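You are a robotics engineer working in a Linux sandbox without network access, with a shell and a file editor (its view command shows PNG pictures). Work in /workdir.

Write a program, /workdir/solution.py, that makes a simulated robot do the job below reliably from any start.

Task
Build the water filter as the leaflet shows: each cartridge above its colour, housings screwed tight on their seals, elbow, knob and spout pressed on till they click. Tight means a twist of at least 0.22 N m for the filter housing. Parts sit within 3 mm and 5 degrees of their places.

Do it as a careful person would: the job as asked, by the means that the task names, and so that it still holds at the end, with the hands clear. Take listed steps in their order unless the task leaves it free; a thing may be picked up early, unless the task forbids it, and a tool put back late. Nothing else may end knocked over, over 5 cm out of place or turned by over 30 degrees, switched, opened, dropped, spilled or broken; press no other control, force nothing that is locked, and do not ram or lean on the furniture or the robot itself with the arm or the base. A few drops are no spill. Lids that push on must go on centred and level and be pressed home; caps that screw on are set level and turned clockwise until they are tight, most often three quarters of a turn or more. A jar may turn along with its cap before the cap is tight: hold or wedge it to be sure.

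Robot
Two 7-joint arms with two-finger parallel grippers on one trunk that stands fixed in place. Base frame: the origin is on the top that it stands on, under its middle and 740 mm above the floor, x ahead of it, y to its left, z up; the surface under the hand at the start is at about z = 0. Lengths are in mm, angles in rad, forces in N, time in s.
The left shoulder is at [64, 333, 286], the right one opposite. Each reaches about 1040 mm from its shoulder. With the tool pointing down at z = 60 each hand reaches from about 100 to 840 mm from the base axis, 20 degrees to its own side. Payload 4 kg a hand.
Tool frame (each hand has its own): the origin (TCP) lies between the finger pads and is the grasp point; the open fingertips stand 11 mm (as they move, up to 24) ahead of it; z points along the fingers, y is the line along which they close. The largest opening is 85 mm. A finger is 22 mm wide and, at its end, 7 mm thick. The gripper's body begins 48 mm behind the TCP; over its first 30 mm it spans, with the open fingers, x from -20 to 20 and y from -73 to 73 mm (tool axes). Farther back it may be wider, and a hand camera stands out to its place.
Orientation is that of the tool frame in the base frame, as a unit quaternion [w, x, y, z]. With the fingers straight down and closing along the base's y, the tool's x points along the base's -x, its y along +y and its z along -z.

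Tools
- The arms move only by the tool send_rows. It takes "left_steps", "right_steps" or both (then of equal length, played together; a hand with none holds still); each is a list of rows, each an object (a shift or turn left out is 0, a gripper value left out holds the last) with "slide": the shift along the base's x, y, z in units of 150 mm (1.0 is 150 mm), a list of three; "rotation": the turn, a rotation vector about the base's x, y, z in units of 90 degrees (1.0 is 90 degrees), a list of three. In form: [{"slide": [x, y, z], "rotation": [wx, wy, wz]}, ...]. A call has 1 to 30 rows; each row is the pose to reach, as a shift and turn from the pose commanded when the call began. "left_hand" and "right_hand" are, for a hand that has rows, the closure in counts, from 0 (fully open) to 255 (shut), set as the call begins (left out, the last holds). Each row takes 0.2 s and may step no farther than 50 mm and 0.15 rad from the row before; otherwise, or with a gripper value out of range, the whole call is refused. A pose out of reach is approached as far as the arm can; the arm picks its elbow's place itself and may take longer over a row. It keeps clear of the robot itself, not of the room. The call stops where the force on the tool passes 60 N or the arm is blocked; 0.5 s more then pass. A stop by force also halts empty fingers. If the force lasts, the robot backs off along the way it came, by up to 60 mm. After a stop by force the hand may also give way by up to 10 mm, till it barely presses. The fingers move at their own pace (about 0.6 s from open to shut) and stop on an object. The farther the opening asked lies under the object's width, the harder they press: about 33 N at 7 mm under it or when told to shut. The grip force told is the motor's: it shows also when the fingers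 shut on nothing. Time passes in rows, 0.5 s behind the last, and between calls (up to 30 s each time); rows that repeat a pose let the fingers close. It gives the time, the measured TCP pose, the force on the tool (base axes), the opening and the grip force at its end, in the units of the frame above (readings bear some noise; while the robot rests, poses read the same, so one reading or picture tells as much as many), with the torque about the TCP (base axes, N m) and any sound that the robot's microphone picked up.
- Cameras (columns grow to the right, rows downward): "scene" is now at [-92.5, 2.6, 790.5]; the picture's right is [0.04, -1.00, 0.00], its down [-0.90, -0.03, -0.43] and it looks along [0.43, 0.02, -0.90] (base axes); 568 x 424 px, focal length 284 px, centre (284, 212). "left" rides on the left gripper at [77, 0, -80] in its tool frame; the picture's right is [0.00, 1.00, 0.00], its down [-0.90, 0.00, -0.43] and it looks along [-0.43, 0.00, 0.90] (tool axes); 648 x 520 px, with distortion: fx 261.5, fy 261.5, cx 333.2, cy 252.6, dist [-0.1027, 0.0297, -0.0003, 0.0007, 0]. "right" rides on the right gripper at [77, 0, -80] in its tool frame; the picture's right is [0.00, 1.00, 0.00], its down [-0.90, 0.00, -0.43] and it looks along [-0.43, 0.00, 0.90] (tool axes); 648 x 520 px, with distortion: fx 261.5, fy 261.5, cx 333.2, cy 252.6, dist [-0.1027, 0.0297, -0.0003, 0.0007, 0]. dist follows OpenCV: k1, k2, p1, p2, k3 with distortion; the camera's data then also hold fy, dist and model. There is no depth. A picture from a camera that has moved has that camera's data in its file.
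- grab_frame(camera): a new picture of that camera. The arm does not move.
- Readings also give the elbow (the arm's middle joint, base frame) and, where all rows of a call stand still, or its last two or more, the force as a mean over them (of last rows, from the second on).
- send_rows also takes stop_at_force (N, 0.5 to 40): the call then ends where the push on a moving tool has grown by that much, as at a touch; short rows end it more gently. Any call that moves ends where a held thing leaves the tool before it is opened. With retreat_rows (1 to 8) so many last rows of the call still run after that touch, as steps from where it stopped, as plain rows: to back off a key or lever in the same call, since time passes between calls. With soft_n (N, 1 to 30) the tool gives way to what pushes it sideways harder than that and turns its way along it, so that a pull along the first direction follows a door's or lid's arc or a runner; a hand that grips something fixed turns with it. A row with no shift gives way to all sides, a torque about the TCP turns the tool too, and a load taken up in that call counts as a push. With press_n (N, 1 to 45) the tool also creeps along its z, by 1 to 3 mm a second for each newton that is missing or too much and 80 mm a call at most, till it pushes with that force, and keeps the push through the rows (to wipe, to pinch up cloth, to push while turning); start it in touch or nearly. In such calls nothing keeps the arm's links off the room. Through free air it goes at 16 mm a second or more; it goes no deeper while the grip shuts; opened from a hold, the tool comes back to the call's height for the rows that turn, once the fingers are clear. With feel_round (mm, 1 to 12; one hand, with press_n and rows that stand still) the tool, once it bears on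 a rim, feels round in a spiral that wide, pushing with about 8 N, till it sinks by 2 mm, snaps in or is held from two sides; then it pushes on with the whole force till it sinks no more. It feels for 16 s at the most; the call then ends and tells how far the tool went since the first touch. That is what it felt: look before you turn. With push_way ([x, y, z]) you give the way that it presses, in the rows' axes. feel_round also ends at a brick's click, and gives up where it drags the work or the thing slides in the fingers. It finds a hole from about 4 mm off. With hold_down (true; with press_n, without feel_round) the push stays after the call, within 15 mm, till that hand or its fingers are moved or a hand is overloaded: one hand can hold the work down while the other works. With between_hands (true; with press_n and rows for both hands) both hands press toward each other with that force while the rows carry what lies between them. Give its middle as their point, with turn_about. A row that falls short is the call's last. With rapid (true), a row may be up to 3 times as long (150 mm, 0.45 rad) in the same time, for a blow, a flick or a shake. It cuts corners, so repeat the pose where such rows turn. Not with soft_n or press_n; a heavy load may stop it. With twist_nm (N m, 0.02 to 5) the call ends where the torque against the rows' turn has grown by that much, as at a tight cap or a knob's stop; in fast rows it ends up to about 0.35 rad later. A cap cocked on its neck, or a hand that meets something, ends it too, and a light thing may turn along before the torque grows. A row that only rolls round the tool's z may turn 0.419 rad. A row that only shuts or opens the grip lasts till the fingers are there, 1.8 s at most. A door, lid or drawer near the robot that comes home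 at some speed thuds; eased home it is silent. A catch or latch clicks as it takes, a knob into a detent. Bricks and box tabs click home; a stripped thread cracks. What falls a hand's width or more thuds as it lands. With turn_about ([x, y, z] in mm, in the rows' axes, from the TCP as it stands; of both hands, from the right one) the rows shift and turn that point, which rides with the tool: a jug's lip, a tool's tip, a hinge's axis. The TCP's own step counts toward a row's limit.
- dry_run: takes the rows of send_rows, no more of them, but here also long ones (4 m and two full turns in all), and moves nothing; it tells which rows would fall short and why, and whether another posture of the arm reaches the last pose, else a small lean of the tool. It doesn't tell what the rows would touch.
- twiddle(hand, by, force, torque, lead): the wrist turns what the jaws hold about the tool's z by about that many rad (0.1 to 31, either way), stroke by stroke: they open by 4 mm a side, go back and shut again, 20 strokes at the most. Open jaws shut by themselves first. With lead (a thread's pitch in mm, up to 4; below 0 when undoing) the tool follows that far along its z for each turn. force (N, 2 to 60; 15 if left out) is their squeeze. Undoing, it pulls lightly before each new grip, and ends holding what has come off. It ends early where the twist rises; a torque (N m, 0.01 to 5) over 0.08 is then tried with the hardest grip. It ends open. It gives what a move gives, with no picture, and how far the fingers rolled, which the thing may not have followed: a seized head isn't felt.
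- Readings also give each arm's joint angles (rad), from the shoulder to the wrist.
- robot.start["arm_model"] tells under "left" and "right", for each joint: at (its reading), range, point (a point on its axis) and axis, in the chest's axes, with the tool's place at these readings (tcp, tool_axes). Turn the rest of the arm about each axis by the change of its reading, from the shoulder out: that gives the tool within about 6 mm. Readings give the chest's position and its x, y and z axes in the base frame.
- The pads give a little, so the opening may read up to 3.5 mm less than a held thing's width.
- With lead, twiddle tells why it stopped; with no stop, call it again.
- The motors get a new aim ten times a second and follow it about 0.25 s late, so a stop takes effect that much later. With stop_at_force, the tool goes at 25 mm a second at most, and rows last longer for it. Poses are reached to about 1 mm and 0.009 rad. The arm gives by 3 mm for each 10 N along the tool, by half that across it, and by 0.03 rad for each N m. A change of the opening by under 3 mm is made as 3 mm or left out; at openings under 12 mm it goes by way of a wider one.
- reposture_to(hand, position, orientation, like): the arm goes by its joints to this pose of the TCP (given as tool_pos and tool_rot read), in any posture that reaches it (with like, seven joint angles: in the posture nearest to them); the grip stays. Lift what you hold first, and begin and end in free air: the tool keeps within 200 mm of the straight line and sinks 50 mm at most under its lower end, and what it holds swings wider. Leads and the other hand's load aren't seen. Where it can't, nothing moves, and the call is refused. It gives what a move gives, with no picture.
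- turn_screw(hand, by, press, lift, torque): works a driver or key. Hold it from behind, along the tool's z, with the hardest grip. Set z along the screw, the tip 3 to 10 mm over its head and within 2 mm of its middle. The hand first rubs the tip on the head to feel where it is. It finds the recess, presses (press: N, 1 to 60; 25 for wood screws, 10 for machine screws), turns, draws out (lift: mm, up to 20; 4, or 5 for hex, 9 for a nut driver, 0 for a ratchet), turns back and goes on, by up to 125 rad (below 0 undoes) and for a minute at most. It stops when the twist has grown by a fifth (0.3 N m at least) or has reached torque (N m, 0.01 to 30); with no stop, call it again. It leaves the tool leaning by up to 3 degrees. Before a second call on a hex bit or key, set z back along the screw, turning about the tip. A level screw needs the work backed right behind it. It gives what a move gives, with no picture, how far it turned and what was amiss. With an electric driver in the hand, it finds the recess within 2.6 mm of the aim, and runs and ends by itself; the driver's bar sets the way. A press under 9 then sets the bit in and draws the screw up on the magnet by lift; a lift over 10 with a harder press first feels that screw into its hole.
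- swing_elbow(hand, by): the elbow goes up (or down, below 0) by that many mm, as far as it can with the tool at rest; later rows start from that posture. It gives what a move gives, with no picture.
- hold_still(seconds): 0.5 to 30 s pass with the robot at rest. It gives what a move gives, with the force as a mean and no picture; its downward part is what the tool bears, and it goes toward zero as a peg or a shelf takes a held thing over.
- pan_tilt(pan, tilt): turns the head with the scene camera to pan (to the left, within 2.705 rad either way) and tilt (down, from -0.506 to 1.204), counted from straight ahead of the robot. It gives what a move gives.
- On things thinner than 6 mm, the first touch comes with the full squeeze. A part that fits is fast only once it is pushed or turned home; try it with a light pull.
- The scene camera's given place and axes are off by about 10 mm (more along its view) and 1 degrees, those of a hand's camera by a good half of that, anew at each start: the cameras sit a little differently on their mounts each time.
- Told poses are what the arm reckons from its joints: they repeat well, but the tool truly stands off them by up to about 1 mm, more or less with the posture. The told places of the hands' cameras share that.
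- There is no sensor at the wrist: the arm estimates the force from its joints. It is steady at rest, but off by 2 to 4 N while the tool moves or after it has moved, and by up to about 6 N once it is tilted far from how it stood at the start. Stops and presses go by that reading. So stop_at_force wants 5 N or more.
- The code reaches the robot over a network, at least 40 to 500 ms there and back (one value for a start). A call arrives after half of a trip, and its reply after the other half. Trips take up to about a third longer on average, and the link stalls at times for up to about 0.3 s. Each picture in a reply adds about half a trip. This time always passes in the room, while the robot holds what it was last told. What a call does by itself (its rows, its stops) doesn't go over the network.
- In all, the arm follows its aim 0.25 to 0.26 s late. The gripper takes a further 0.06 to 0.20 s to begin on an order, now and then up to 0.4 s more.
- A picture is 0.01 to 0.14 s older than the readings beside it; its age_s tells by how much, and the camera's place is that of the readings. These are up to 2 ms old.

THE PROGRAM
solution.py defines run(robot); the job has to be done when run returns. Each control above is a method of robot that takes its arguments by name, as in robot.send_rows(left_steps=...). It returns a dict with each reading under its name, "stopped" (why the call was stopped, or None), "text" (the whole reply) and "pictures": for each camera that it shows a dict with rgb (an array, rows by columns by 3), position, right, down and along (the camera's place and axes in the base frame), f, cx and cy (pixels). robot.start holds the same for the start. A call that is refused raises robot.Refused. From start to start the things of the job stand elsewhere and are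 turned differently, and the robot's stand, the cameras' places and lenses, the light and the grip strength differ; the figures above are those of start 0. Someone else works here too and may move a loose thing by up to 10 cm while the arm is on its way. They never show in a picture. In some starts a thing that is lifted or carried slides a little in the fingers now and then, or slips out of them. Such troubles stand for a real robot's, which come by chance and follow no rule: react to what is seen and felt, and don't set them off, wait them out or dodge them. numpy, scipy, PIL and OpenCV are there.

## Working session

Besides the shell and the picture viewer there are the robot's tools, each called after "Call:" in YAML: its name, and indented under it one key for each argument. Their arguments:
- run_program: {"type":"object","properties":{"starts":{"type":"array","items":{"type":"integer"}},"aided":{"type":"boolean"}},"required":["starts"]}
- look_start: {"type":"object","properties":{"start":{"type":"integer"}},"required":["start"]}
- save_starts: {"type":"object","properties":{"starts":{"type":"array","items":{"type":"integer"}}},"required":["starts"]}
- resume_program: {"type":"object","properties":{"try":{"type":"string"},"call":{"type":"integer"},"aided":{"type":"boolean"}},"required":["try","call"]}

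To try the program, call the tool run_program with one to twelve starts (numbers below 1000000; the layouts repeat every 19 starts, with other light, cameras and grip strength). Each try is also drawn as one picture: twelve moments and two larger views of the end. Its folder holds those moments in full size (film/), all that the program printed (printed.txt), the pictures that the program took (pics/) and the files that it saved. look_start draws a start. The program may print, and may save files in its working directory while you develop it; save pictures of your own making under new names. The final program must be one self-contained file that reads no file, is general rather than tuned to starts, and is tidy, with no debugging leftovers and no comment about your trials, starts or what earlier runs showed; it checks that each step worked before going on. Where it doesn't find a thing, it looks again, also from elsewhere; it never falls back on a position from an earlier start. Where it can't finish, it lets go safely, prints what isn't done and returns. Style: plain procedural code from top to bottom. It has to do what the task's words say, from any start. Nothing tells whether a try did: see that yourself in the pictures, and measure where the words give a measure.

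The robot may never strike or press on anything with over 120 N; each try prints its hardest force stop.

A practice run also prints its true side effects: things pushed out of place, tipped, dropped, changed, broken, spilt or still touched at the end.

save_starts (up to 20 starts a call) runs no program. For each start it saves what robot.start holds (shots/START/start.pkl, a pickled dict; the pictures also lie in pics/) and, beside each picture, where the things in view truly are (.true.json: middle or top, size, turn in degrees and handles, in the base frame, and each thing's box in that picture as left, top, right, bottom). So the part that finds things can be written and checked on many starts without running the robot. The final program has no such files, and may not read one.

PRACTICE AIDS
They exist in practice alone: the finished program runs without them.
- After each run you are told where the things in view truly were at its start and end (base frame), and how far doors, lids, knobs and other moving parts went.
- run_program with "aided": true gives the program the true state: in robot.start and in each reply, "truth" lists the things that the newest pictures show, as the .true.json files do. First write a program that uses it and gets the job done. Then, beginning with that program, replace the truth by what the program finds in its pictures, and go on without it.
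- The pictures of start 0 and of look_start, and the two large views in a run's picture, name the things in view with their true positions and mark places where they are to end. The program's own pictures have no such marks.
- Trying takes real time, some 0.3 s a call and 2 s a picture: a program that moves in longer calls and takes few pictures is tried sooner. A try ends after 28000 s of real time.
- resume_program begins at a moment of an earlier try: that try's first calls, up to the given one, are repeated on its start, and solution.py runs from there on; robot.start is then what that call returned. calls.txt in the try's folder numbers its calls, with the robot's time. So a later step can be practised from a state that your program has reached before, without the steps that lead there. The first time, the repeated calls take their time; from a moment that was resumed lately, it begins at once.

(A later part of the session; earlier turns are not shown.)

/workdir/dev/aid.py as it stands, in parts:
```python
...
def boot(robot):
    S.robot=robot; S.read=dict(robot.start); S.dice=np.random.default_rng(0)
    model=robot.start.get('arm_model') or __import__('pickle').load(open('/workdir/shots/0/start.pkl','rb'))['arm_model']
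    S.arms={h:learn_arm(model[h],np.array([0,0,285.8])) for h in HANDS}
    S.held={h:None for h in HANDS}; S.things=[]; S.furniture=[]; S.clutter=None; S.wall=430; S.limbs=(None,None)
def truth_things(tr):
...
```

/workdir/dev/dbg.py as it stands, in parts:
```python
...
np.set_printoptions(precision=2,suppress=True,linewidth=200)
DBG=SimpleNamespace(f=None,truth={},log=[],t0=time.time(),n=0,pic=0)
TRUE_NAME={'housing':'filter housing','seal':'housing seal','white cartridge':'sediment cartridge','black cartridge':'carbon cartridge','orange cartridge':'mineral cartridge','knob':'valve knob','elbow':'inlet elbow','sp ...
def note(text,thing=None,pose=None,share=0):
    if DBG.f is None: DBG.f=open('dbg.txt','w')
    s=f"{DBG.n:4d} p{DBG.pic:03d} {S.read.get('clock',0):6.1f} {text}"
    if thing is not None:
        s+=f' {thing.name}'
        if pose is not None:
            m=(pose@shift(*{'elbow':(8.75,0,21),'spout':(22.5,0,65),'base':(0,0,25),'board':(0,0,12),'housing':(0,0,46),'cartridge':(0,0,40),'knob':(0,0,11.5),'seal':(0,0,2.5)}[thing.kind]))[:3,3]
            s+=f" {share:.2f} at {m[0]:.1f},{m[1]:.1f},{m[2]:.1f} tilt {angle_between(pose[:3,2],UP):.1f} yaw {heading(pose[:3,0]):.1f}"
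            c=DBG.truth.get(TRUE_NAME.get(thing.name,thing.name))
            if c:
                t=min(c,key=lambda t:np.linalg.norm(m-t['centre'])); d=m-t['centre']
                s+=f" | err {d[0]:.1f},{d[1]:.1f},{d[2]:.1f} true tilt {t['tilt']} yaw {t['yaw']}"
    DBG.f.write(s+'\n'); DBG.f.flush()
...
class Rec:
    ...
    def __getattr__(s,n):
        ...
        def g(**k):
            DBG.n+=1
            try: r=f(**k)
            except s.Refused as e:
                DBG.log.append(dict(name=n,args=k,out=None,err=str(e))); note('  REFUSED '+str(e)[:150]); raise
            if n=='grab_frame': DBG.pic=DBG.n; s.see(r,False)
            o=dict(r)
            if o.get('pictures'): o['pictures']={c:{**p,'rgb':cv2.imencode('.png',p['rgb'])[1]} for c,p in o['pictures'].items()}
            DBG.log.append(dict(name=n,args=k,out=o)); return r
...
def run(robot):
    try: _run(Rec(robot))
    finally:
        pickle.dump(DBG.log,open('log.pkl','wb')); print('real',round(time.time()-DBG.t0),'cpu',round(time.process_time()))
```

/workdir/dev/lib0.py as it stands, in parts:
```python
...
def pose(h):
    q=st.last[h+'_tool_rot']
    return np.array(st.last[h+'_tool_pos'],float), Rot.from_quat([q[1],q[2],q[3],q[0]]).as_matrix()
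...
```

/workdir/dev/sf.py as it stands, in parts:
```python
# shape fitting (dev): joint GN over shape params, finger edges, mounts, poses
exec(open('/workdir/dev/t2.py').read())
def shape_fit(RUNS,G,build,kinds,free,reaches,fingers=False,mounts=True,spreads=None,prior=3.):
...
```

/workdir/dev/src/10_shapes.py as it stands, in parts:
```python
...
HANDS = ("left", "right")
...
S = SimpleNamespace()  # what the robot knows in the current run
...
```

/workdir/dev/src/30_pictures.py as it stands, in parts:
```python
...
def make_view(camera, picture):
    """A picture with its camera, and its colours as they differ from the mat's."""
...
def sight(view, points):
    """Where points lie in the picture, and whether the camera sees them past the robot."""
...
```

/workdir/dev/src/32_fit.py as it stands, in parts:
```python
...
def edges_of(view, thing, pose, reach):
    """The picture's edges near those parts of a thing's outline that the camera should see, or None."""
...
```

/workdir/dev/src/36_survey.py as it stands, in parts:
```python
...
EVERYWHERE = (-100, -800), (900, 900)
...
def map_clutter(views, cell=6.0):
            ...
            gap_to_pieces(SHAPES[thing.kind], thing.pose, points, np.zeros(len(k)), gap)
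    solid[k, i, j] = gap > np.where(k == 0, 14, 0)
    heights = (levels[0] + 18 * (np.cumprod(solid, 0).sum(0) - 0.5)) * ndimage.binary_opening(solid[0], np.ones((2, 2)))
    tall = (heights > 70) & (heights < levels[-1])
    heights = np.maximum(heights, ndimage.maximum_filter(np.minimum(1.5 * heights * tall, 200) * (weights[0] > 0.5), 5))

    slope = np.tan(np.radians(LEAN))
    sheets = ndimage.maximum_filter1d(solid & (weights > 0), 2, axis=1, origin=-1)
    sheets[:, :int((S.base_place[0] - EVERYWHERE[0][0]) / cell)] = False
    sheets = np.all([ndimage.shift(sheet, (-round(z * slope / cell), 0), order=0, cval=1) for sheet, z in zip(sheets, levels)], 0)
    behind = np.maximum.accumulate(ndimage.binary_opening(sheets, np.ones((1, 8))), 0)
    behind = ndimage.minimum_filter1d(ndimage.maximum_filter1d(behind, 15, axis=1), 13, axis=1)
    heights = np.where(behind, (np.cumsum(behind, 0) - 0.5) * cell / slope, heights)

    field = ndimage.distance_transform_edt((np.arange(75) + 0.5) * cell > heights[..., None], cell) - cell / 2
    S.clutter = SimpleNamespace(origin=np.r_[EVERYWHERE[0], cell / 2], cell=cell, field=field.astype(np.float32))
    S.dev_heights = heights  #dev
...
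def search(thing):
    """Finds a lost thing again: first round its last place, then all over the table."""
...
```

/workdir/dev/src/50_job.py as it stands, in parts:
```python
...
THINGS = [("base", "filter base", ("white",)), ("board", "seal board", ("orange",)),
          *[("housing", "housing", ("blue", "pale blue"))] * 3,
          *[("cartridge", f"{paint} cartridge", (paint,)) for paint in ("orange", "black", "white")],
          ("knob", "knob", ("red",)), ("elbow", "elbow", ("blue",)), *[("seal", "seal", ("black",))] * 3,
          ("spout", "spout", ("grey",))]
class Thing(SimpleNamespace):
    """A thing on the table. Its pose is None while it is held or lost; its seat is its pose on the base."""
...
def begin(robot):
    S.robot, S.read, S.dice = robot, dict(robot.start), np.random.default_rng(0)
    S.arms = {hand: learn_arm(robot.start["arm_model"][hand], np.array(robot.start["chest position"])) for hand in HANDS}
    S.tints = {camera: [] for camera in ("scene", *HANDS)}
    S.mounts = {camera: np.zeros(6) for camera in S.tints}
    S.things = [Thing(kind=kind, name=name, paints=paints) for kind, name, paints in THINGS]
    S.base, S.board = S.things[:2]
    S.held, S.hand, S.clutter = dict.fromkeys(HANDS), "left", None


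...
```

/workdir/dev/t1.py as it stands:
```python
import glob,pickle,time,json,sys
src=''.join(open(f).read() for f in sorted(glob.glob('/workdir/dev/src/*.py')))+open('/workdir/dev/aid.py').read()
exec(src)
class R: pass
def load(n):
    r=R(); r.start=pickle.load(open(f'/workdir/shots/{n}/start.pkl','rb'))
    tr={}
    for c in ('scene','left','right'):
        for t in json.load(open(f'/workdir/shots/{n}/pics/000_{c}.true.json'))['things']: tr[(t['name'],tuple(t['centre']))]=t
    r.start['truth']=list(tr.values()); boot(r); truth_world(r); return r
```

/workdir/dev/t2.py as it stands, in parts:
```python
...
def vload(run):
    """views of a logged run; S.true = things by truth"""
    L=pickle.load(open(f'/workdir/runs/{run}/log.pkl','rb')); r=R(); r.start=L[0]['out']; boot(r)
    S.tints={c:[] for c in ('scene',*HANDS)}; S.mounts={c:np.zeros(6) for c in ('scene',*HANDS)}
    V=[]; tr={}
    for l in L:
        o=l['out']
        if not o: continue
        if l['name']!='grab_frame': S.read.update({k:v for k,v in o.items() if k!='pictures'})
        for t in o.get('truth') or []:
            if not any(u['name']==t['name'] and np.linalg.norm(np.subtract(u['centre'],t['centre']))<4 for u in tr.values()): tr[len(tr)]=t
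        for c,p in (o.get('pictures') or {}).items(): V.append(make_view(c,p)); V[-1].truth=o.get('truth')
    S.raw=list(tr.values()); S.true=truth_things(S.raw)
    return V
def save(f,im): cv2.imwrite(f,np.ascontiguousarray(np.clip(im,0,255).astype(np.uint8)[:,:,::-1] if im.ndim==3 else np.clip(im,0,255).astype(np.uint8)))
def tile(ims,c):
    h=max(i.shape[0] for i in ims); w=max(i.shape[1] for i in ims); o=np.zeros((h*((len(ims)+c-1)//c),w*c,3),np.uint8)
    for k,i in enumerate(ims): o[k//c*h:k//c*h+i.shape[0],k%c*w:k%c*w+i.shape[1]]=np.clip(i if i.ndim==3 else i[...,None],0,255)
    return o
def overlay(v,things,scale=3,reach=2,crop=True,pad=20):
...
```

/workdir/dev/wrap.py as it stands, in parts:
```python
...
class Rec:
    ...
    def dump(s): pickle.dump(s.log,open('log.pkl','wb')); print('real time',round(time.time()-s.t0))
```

```bash
cd /workdir; grep -v guess runs/025_start0/dbg.txt | cut -c1-200 | sed -n '1,22p;62,112p'
```

```text
   7 p007   14.1 head 0.73 0.67 460.0 filter base 0.00 at 381.3,13.3,25.0 tilt 0.0 yaw 0.0 | err 16.3,3.3,0.0 true tilt 0 yaw -90.0
  35 p035  131.7 found filter base 0.00 at 365.3,11.0,25.0 tilt 0.0 yaw 0.1 | err 0.3,1.0,0.0 true tilt 0 yaw -90.0
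  35 p035  131.7 found seal board 0.00 at 254.4,-5.7,12.0 tilt 0.0 yaw 0.8 | err 0.4,1.3,0.0 true tilt 0 yaw -89.0
  35 p035  131.7 found housing 0.00 at 436.6,370.7,26.3 tilt 91.7 yaw 87.2 | err -0.4,-0.3,0.3 true tilt 92 yaw -2.0
  35 p035  131.7 found housing 0.00 at 345.0,260.2,26.3 tilt 91.7 yaw -170.0 | err -0.0,-0.8,0.3 true tilt 92 yaw 100.0
  35 p035  131.7 found housing 0.00 at 239.1,302.9,26.3 tilt 91.7 yaw -175.9 | err 0.1,-0.1,0.3 true tilt 92 yaw 94.0
  35 p035  131.7 found orange cartridge 0.00 at 263.8,-242.2,40.0 tilt 0.0 yaw -1.7 | err 0.8,1.8,0.0 true tilt 0 yaw -15.0
  35 p035  131.7 found black cartridge 0.00 at 97.2,15.8,40.0 tilt 0.0 yaw 2.1 | err 0.2,-0.2,0.0 true tilt 0 yaw 74.0
  35 p035  131.7 found white cartridge 0.00 at 412.1,-309.1,40.0 tilt 0.0 yaw -2.7 | err 1.1,0.9,-0.0 true tilt 0 yaw 155.0
  35 p035  131.7 found knob 0.00 at 473.4,-186.8,11.5 tilt 0.0 yaw 2.2 | err 0.4,2.2,-0.5 true tilt 0 yaw 31.0
  35 p035  131.7 found elbow 0.00 at 169.0,-45.6,9.2 tilt 89.9 yaw 158.1 | err -0.0,2.4,1.2 true tilt 90 yaw 158.0
  35 p035  131.7 found seal 0.00 at 255.3,-89.8,18.5 tilt 0.0 yaw 0.7 | err 0.3,2.2,-0.5 true tilt 0 yaw -89.0
  35 p035  131.7 found seal 0.00 at 254.0,-5.4,18.5 tilt 0.0 yaw 0.5 | err 0.0,1.6,-0.5 true tilt 0 yaw -89.0
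  35 p035  131.7 found seal 0.00 at 252.8,79.3,18.5 tilt 0.0 yaw 0.4 | err -0.2,1.3,-0.5 true tilt 0 yaw -89.0
  35 p035  131.7 found spout 0.00 at 452.8,-251.4,9.3 tilt 92.1 yaw 1.1 | err 0.8,1.6,0.3 true tilt 94 yaw -77.0
  35 p035  131.7 mounts {'scene': array([0., 0., 0., 0., 0., 0.]), 'left': array([-0.46, -2.25, -7.64,  1.48, -0.55, -0.62]), 'right': array([6.13, 5.48, 1.4 , 1.38, 0.05, 0.47])} wall 451.0
  39 p039  173.9 bars [-0.35 -1.12 -0.77] [0.11 0.04 0.65] [1. 1. 1.]
  39 p039  173.9 move seal right tilt 0 open 18.0 last True cost 4.1
  45 p045  189.0 confirm seal 0.90 at 252.5,79.7,18.5 tilt 0.0 yaw 3.4 | err -0.5,1.7,-0.5 true tilt 0 yaw -89.0
  47 p047  191.9 confirm seal 0.92 at 252.8,79.5,18.5 tilt 0.0 yaw 3.5 | err -0.2,1.5,-0.5 true tilt 0 yaw -89.0
  49 p047  196.3   send_rows right {'right_hand': 255} p [265.0, 61.1, 41.4] F [0.7, -0.4, 0.1] w 7.2   
  51 p051  198.5 held 1 prior seal 0.97 at 253.7,79.4,68.8 tilt 0.1 yaw 3.4 | err -0.3,-0.6,-0.2 true tilt 1 yaw -92.0
 115 p115  306.0 confirm white cartridge 0.77 at 411.8,-309.8,40.0 tilt 0.0 yaw -5.8 | err 0.8,0.2,0.0 true tilt 0 yaw 155.0
 117 p115  310.1   send_rows right {'right_hand': 255} p [412.1, -309.6, 78.7] F [0.4, -0.7, 0.7] w 33.5   
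 119 p119  312.4 held 1 prior white cartridge 0.76 at 412.1,-309.4,89.6 tilt 0.2 yaw -5.7 | err 1.1,0.6,0.6 true tilt 0 yaw 155.0
 119 p119  312.4 held white cartridge 0.76 at 409.9,-308.9,91.0 tilt 0.8 yaw -5.7 | err -1.1,1.1,2.0 true tilt 0 yaw 155.0
 121 p121  317.2 held 1 prior white cartridge 0.73 at 363.4,94.5,114.1 tilt 0.0 yaw 30.1 | err -1.6,0.5,2.1 true tilt 1 yaw -169.0
 121 p121  317.2 held white cartridge 0.73 at 363.1,94.5,114.5 tilt 0.3 yaw 30.1 | err -1.9,0.5,2.5 true tilt 1 yaw -169.0
 121 p121  317.2 confirm filter base 0.81 at 364.9,11.9,25.0 tilt 0.0 yaw 0.1 | err -0.1,1.9,-0.0 true tilt 0 yaw -90.0
 124 p124  320.9 held 1 prior white cartridge 0.72 at 365.0,97.0,97.5 tilt 0.5 yaw 30.1 | err -2.0,0.0,2.5 true tilt 1 yaw -169.0
 124 p124  320.9 held white cartridge 0.72 at 365.0,97.1,97.5 tilt 0.3 yaw 30.1 | err -2.0,0.1,2.5 true tilt 1 yaw -169.0
 124 p124  320.9 confirm filter base 0.80 at 364.7,11.7,25.0 tilt 0.0 yaw 0.1 | err -0.3,1.7,-0.0 true tilt 0 yaw -90.0
 127 p124  328.6   send_rows right {'stop_at_force': 8} p [367.1, 97.5, 112.7] F [-0.6, -2.3, 1.3] w 33.5  stopped in row 15 (right hand): the force on the tool changed by as much as was asked; the co
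 128 p124  331.1   send_rows right {'press_n': 8} p [367.0, 97.6, 112.6] F [-1.8, -3.8, 8.1] w 33.5   
 131 p131  334.8 confirm filter base 0.81 at 365.2,11.5,25.0 tilt 0.0 yaw 0.1 | err 0.2,1.5,-0.0 true tilt 0 yaw -90.0
 131 p131  334.8 seated white cartridge 0.88 at 364.7,96.2,75.8 tilt 0.9 yaw 30.1 | err -0.3,1.2,1.8 true tilt 0 yaw -170.0
 131 p131  334.8 move black cartridge right tilt 20 open 57.0 last True cost 2.0
 134 p134  347.2 confirm black cartridge 0.79 at 97.1,16.4,40.0 tilt 0.0 yaw 5.0 | err 0.1,0.4,0.0 true tilt 0 yaw 74.0
 136 p136  350.0 confirm black cartridge 0.81 at 96.9,16.2,40.0 tilt 0.0 yaw -1.2 | err -0.1,0.2,0.0 true tilt 0 yaw 74.0
 138 p136  354.8   send_rows right {'right_hand': 255} p [99.7, 18.7, 77.7] F [-0.6, -0.2, 0.2] w 33.5   
 140 p140  357.1 held 1 prior black cartridge 0.78 at 97.2,16.1,90.3 tilt 0.3 yaw -1.1 | err 0.2,0.1,0.3 true tilt 1 yaw 74.0
 140 p140  357.1 held black cartridge 0.78 at 97.6,16.6,90.8 tilt 0.6 yaw -1.1 | err 0.6,0.6,0.8 true tilt 1 yaw 74.0
 142 p142  360.6 held 1 prior black cartridge 0.80 at 365.2,11.4,113.5 tilt 0.2 yaw -59.8 | err 1.2,-0.6,0.5 true tilt 1 yaw 15.0
 142 p142  360.6 held black cartridge 0.80 at 365.1,11.3,113.4 tilt 0.1 yaw -59.8 | err 1.1,-0.7,0.4 true tilt 1 yaw 15.0
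 142 p142  360.6 confirm filter base 0.87 at 366.6,10.3,25.0 tilt 0.0 yaw -0.0 | err 1.6,0.3,-0.0 true tilt 0 yaw -90.0
 145 p145  364.0 held 1 prior black cartridge 0.78 at 366.7,10.4,97.7 tilt 0.1 yaw -60.2 | err 0.7,-0.6,0.7 true tilt 1 yaw 15.0
 145 p145  364.0 held black cartridge 0.78 at 366.9,10.4,97.8 tilt 0.0 yaw -60.2 | err 0.9,-0.6,0.8 true tilt 1 yaw 15.0
 145 p145  364.0 confirm filter base 0.83 at 366.1,10.5,25.0 tilt 0.0 yaw 0.0 | err 1.1,0.5,-0.0 true tilt 0 yaw -90.0
 149 p145  373.5   send_rows right {'press_n': 8} p [368.2, 9.7, 111.9] F [-1.6, -0.6, 7.1] w 33.5   
 152 p152  377.4 confirm filter base 0.88 at 365.8,10.3,25.0 tilt 0.0 yaw 0.0 | err 0.8,0.3,-0.0 true tilt 0 yaw -90.0
 152 p152  377.4 seated black cartridge 0.86 at 365.4,10.7,74.4 tilt 0.9 yaw -59.8 | err 0.4,0.7,0.4 true tilt 0 yaw 14.0
 152 p152  377.4 move orange cartridge left tilt 0 open 57.0 last True cost 1.5
 158 p158  392.5 confirm orange cartridge 0.93 at 262.4,-244.2,40.0 tilt 0.0 yaw -3.1 | err -0.6,-0.2,0.0 true tilt 0 yaw -15.0
 160 p160  395.1 confirm orange cartridge 0.87 at 261.6,-244.4,40.0 tilt 0.0 yaw 0.7 | err -1.4,-0.4,0.0 true tilt 0 yaw -15.0
 162 p160  400.4   send_rows left {'left_hand': 255} p [261.8, -244.2, 78.4] F [-0.1, 1.1, 0.5] w 33.5   
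 164 p164  402.7 held 1 prior orange cartridge 0.90 at 261.5,-244.5,89.8 tilt 0.3 yaw 0.6 | err -0.5,-0.5,0.8 true tilt 0 yaw -15.0
 164 p164  402.7 held orange cartridge 0.90 at 260.8,-245.7,91.9 tilt 1.2 yaw 0.6 | err -1.2,-1.7,2.9 true tilt 0 yaw -15.0
 167 p167  407.3 held 1 prior orange cartridge 0.87 at 365.3,-74.1,113.5 tilt 0.2 yaw 29.8 | err -0.7,-2.1,1.5 true tilt 1 yaw 14.0
 167 p167  407.3 held orange cartridge 0.87 at 365.3,-74.4,114.0 tilt 0.2 yaw 29.8 | err -0.7,-2.4,2.0 true tilt 1 yaw 14.0
 167 p167  407.3 confirm filter base 0.90 at 363.9,9.0,25.0 tilt 0.0 yaw 0.1 | err -1.1,-1.0,-0.0 true tilt 0 yaw -90.0
 170 p170  410.7 held 1 prior orange cartridge 0.68 at 364.5,-76.1,98.0 tilt 0.4 yaw 30.4 | err -0.5,-2.1,3.0 true tilt 2 yaw 14.0
 170 p170  410.7 held orange cartridge 0.68 at 364.3,-79.5,100.1 tilt 2.5 yaw 30.3 | err -0.7,-5.5,5.1 true tilt 2 yaw 14.0
 170 p170  410.7 confirm filter base 0.87 at 363.7,9.0,25.0 tilt 0.0 yaw 0.3 | err -1.3,-1.0,-0.0 true tilt 0 yaw -90.0
 173 p170  415.9   send_rows left {'stop_at_force': 8} p [364.5, -71.2, 128.0] F [-1.1, 0.2, 0.5] w 33.5  stopped in row 5 (left hand): the force on the tool changed by as much as was asked; the comma
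 174 p170  422.9   send_rows left {'press_n': 10, 'feel_round': 5} p [363.8, -75.0, 111.9] F [-1.0, 0.5, 0.0] w 33.5  stopped in row 8 (left hand): it sank and bears again, or is held from two sides; 
 175 p175  422.9 held 1 prior orange cartridge 0.74 at 363.7,-80.3,78.5 tilt 0.9 yaw 30.3 | err -1.3,-5.3,4.5 true tilt 0 yaw 14.0
 175 p175  422.9 held orange cartridge 0.74 at 363.7,-81.8,80.3 tilt 0.5 yaw 30.3 | err -1.3,-6.8,6.3 true tilt 0 yaw 14.0
 175 p175  422.9 SETBACK the orange cartridge does not go down into its place
 177 p177  425.6 held 1 prior orange cartridge 0.61 at 364.1,-82.5,120.6 tilt 0.5 yaw 30.3 | err -0.9,-7.5,6.6 true tilt 0 yaw 14.0
 177 p177  425.6 held orange cartridge 0.61 at 363.6,-87.8,124.6 tilt 1.5 yaw 30.2 | err -1.4,-12.8,10.6 true tilt 0 yaw 14.0
 180 p180  431.0 held 27 prior orange cartridge 0.56 at 339.8,-241.1,79.5 tilt 0.0 yaw 29.7 | err -2.2,-13.1,9.5 true tilt 2 yaw 14.0
 180 p180  431.0 held orange cartridge 0.81 at 340.3,-231.1,72.6 tilt 3.4 yaw 29.7 | err -1.7,-3.1,2.6 true tilt 2 yaw 14.0
 183 p183  436.0 held 1 prior orange cartridge 0.89 at 340.4,-240.1,47.9 tilt 0.1 yaw 30.3 | err -0.6,-2.1,2.9 true tilt 2 yaw 14.0
```

```bash
cd /workdir; python - <<'E'
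p='/workdir/dev/dbg.py'; s=open(p).read()
s=s.replace("t0=time.time(),n=0,pic=0)","t0=time.time(),n=0,pic=0,notes=[])")
s=s.replace("    if thing is not None:\n","    if thing is not None:\n        DBG.notes.append(dict(n=DBG.n,pic=DBG.pic,text=text,name=thing.name,kind=thing.kind,pose=pose,share=share,world=[(t.kind,t.name,t.pose) for t in S.things],held={h:(t.kind,t.name,t.in_hand,t.width) for h,t in S.held.items() if t}))\n")
s=s.replace("        pickle.dump(DBG.log,open('log.pkl','wb'));","        pickle.dump(DBG.log,open('log.pkl','wb')); pickle.dump(dict(notes=DBG.notes,mounts=S.mounts,wall=getattr(S,'wall',0),heights=getattr(S,'dev_heights',None),base_place=getattr(S,'base_place',None)),open('notes.pkl','wb'));")
open(p,'w').write(s)
E
cat > dev/t3.py <<'E'
# viewer for runs made with dev/dbg.py
exec(open('/workdir/dev/t2.py').read())
import re,os
def note(*a): pass
def note_call(*a): pass
class Run:
    def __init__(s,name):
        s.dir=glob.glob(f'/workdir/runs/{name}')[0]; s.L=pickle.load(open(s.dir+'/log.pkl','rb')); r=R(); r.start=s.L[0]['out']
        if 'arm_model' not in r.start: r.start['arm_model']=pickle.load(open('/workdir/shots/0/start.pkl','rb'))['arm_model']
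        begin(r); S.wall=500; S.furniture=[]
        if os.path.exists(s.dir+'/notes.pkl'):
            d=pickle.load(open(s.dir+'/notes.pkl','rb')); s.notes=d['notes']; S.mounts=d['mounts']; S.wall=d['wall']; S.base_place=d['base_place']; s.heights=d['heights']
        else:
            l=[l for l in open(s.dir+'/dbg.txt') if ' mounts ' in l][0]; S.mounts=eval(l[l.index('{'):l.index('}')+1],{'array':np.array})
        s.pics=[i for i,l in enumerate(s.L) if l['name']=='grab_frame']
        for i in s.pics[:16]: s.view(i)
    def state(s,n):
        for l in s.L[:n+1]:
            if l['out']: S.read.update({k:v for k,v in l['out'].items() if k!='pictures'})
    def view(s,n):
        s.state(n); (c,p),=s.L[n]['out']['pictures'].items(); v=make_view(c,{**p,'rgb':cv2.imdecode(p['rgb'],1)}); v.truth=s.L[n]['out'].get('truth'); return v
    def world(s,nt):
        S.things=[Thing(kind=k,name=n,pose=p,paints=THINGS[i][2]) for i,(k,n,p) in enumerate(nt['world'])]; S.base,S.board=S.things[:2]; S.held=dict.fromkeys(HANDS)
        for h,(k,n,ih,w) in nt['held'].items():
            t=[t for t in S.things if t.name==n and t.pose is None][0]; t.in_hand=ih; t.width=w; S.held[h]=t
    def clutter(s):
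        cell=6.; field=ndimage.distance_transform_edt((np.arange(75)+.5)*cell>s.heights[...,None],cell)-cell/2
        S.clutter=SimpleNamespace(origin=np.r_[EVERYWHERE[0],cell/2],cell=cell,field=field.astype(np.float32))
    def show(s,pic,pat='',scale=2,pad=30,crop=True):
        nts=[nt for nt in s.notes if nt['pic']==pic and re.search(pat,nt['text']+' '+nt['name']) and nt['pose'] is not None]
        if nts: s.world(nts[-1])
        v=s.view(pic); T=[]
        for nt in nts:
            c=[t for t in S.things if t.name==nt['name']]; t=min(c,key=lambda t:-1 if t.pose is None else np.linalg.norm(t.pose[:3,3]-nt['pose'][:3,3])); T.append((t,nt['pose']))
        im=cv2.resize(v.rgb,None,fx=scale,fy=scale,interpolation=cv2.INTER_CUBIC); al=[]
        for t,p in T:
            e=edges_of(v,t,p,2)
            if e:
                al.append(e.spots)
                for u,o,w in zip(e.spots,e.offsets,e.weights): cv2.circle(im,tuple(int(round(x)) for x in (u+.5)*scale-.5),1,(255,0,0) if w>.5 and abs(o)<1.2 else (255,255,0),-1)
        if crop and al:
            al=np.vstack(al); a=np.maximum((al.min(0)-pad)*scale,0).astype(int); b=((al.max(0)+pad)*scale).astype(int); im=im[a[1]:b[1],a[0]:b[0]]
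        return im
E
cat > /tmp/a.py <<'E'
exec(open('/workdir/dev/t3.py').read())
ims=[]
for run,pics in (('025_start0',((119,'white'),(145,'black'),(164,'orange'),(170,'orange'))),):
    r=Run(run)
    for p,n in pics:
        v=r.view(p); t=[t for t in truth_things(v.truth) if t.name.startswith({'white':'sed','black':'car','orange':'min'}[n])][0]; S.things=[]
        ims.append(overlay(v,[t],3,3,pad=25))
save('/tmp/o.png',tile(ims,4))
E
python /tmp/a.py; grep -E "seal|SETB" runs/025_start2/dbg.txt | grep -v -E "guess|found" | head -14| cut -c1-170
```

```text
  44 p044  185.5 move seal right tilt 0 open 18.0 last True cost 4.1
  50 p050  201.7 confirm seal 0.74 at 243.2,119.7,18.5 tilt 0.0 yaw -1.9 | err 0.2,-0.3,-0.5 true tilt 0 yaw -95.0
  52 p052  204.7 confirm seal 0.75 at 243.0,120.6,18.5 tilt 0.0 yaw -2.5 | err -0.0,0.6,-0.5 true tilt 0 yaw -95.0
  56 p056  211.1 held 1 prior seal 0.86 at 242.6,120.7,68.6 tilt 0.4 yaw -2.6 | err 0.6,-0.3,-0.4 true tilt 1 yaw -93.0
  56 p056  211.1 held seal 0.86 at 242.1,121.2,70.3 tilt 1.3 yaw -3.0 | err 0.1,0.2,1.3 true tilt 1 yaw -93.0
  58 p058  213.9 held 1 prior seal 0.91 at 365.6,144.9,87.4 tilt 0.3 yaw -30.2 | err -0.4,-0.1,-0.6 true tilt 0 yaw -120.0
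  58 p058  213.9 held seal 0.91 at 365.8,145.0,87.2 tilt 0.0 yaw -30.8 | err -0.2,0.0,-0.8 true tilt 0 yaw -120.0
  61 p061  218.0 held 1 prior seal 0.82 at 364.2,144.6,60.5 tilt 0.3 yaw -30.0 | err 0.2,-0.4,0.5 true tilt 1 yaw -120.0
  61 p061  218.0 held seal 0.82 at 364.3,144.7,60.1 tilt 0.6 yaw -30.7 | err 0.3,-0.3,0.1 true tilt 1 yaw -120.0
  67 p067  226.0 seated seal 0.81 at 366.8,145.2,37.0 tilt 0.5 yaw -29.9 | err 1.8,0.2,-7.0 true tilt 13 yaw -118.0
  67 p067  226.0 move seal right tilt 0 open 18.0 last True cost 3.5
  70 p070  232.4 confirm seal 0.79 at 235.6,35.6,18.5 tilt 0.0 yaw -2.2 | err 0.6,-0.4,-0.5 true tilt 0 yaw -95.0
  72 p072  235.5 confirm seal 0.74 at 235.6,35.7,18.5 tilt 0.0 yaw -1.8 | err 0.6,-0.3,-0.5 true tilt 0 yaw -95.0
  76 p076  242.0 held 1 prior seal 0.96 at 235.9,35.6,69.2 tilt 0.2 yaw -1.5 | err -1.1,0.6,0.2 true tilt 0 yaw -93.0
```

View /tmp/o.png

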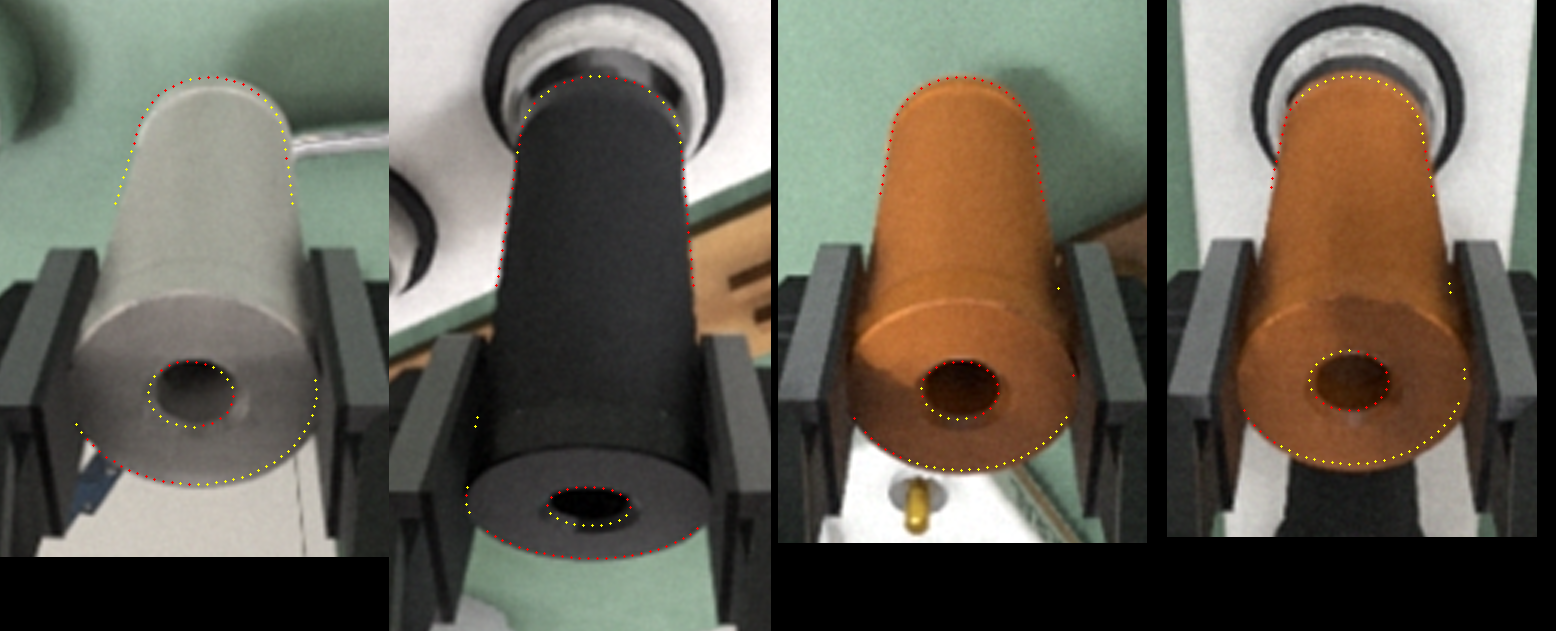

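```bash
cd /workdir; grep -E "seated seal" runs/025_start*/dbg.txt | cut -c1-170; cat > /tmp/a.py <<'E'
exec(open('/workdir/dev/t3.py').read())
r=Run('025_start2'); ims=[]
for p in (61,67,87):
    p=min(r.pics,key=lambda q:abs(q-p)); v=r.view(p); c=sight(v,np.array([[365,145.,40]]))[0][0]
    ims.append(cv2.resize(cv2.getRectSubPix(v.rgb,(170,170),tuple(map(float,c))),None,fx=3,fy=3,interpolation=cv2.INTER_CUBIC))
save('/tmp/o.png',tile(ims,4))
E
python /tmp/a.py
```

```text
runs/025_start0/dbg.txt:  62 p062  213.6 seated seal 0.97 at 366.0,96.0,35.9 tilt 0.3 yaw 0.4 | err 1.0,2.0,-1.1 true tilt 0 yaw -95.0
runs/025_start0/dbg.txt:  82 p082  244.9 seated seal 0.98 at 365.4,11.8,36.2 tilt 0.3 yaw -30.0 | err 0.4,1.8,-0.8 true tilt 0 yaw -121.0
runs/025_start0/dbg.txt: 106 p106  286.3 seated seal 1.00 at 363.6,-74.5,36.3 tilt 0.1 yaw 30.0 | err -0.4,-0.5,-0.7 true tilt 0 yaw -65.0
runs/025_start1/dbg.txt:  70 p070  226.8 seated seal 0.97 at 264.9,94.3,36.2 tilt 0.2 yaw -30.0 | err -0.1,-0.7,-0.8 true tilt 0 yaw -122.0
runs/025_start1/dbg.txt:  95 p095  263.2 seated seal 0.99 at 265.5,10.4,36.2 tilt 0.3 yaw -0.0 | err 0.5,1.4,-0.8 true tilt 0 yaw -92.0
runs/025_start1/dbg.txt: 115 p115  287.6 seated seal 0.97 at 265.6,-73.8,36.0 tilt 0.2 yaw 0.3 | err 0.6,0.2,-1.0 true tilt 0 yaw -88.0
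runs/025_start2/dbg.txt:  67 p067  226.0 seated seal 0.81 at 366.8,145.2,37.0 tilt 0.5 yaw -29.9 | err 1.8,0.2,-7.0 true tilt 13 yaw -118.0
runs/025_start2/dbg.txt:  87 p087  258.1 seated seal 1.00 at 365.5,59.6,36.3 tilt 0.2 yaw -30.2 | err 0.5,-0.4,-0.7 true tilt 0 yaw -120.0
runs/025_start2/dbg.txt: 107 p107  289.7 seated seal 1.00 at 365.4,-25.9,36.3 tilt 0.3 yaw -30.4 | err -0.6,-0.9,-0.7 true tilt 0 yaw -121.0
```

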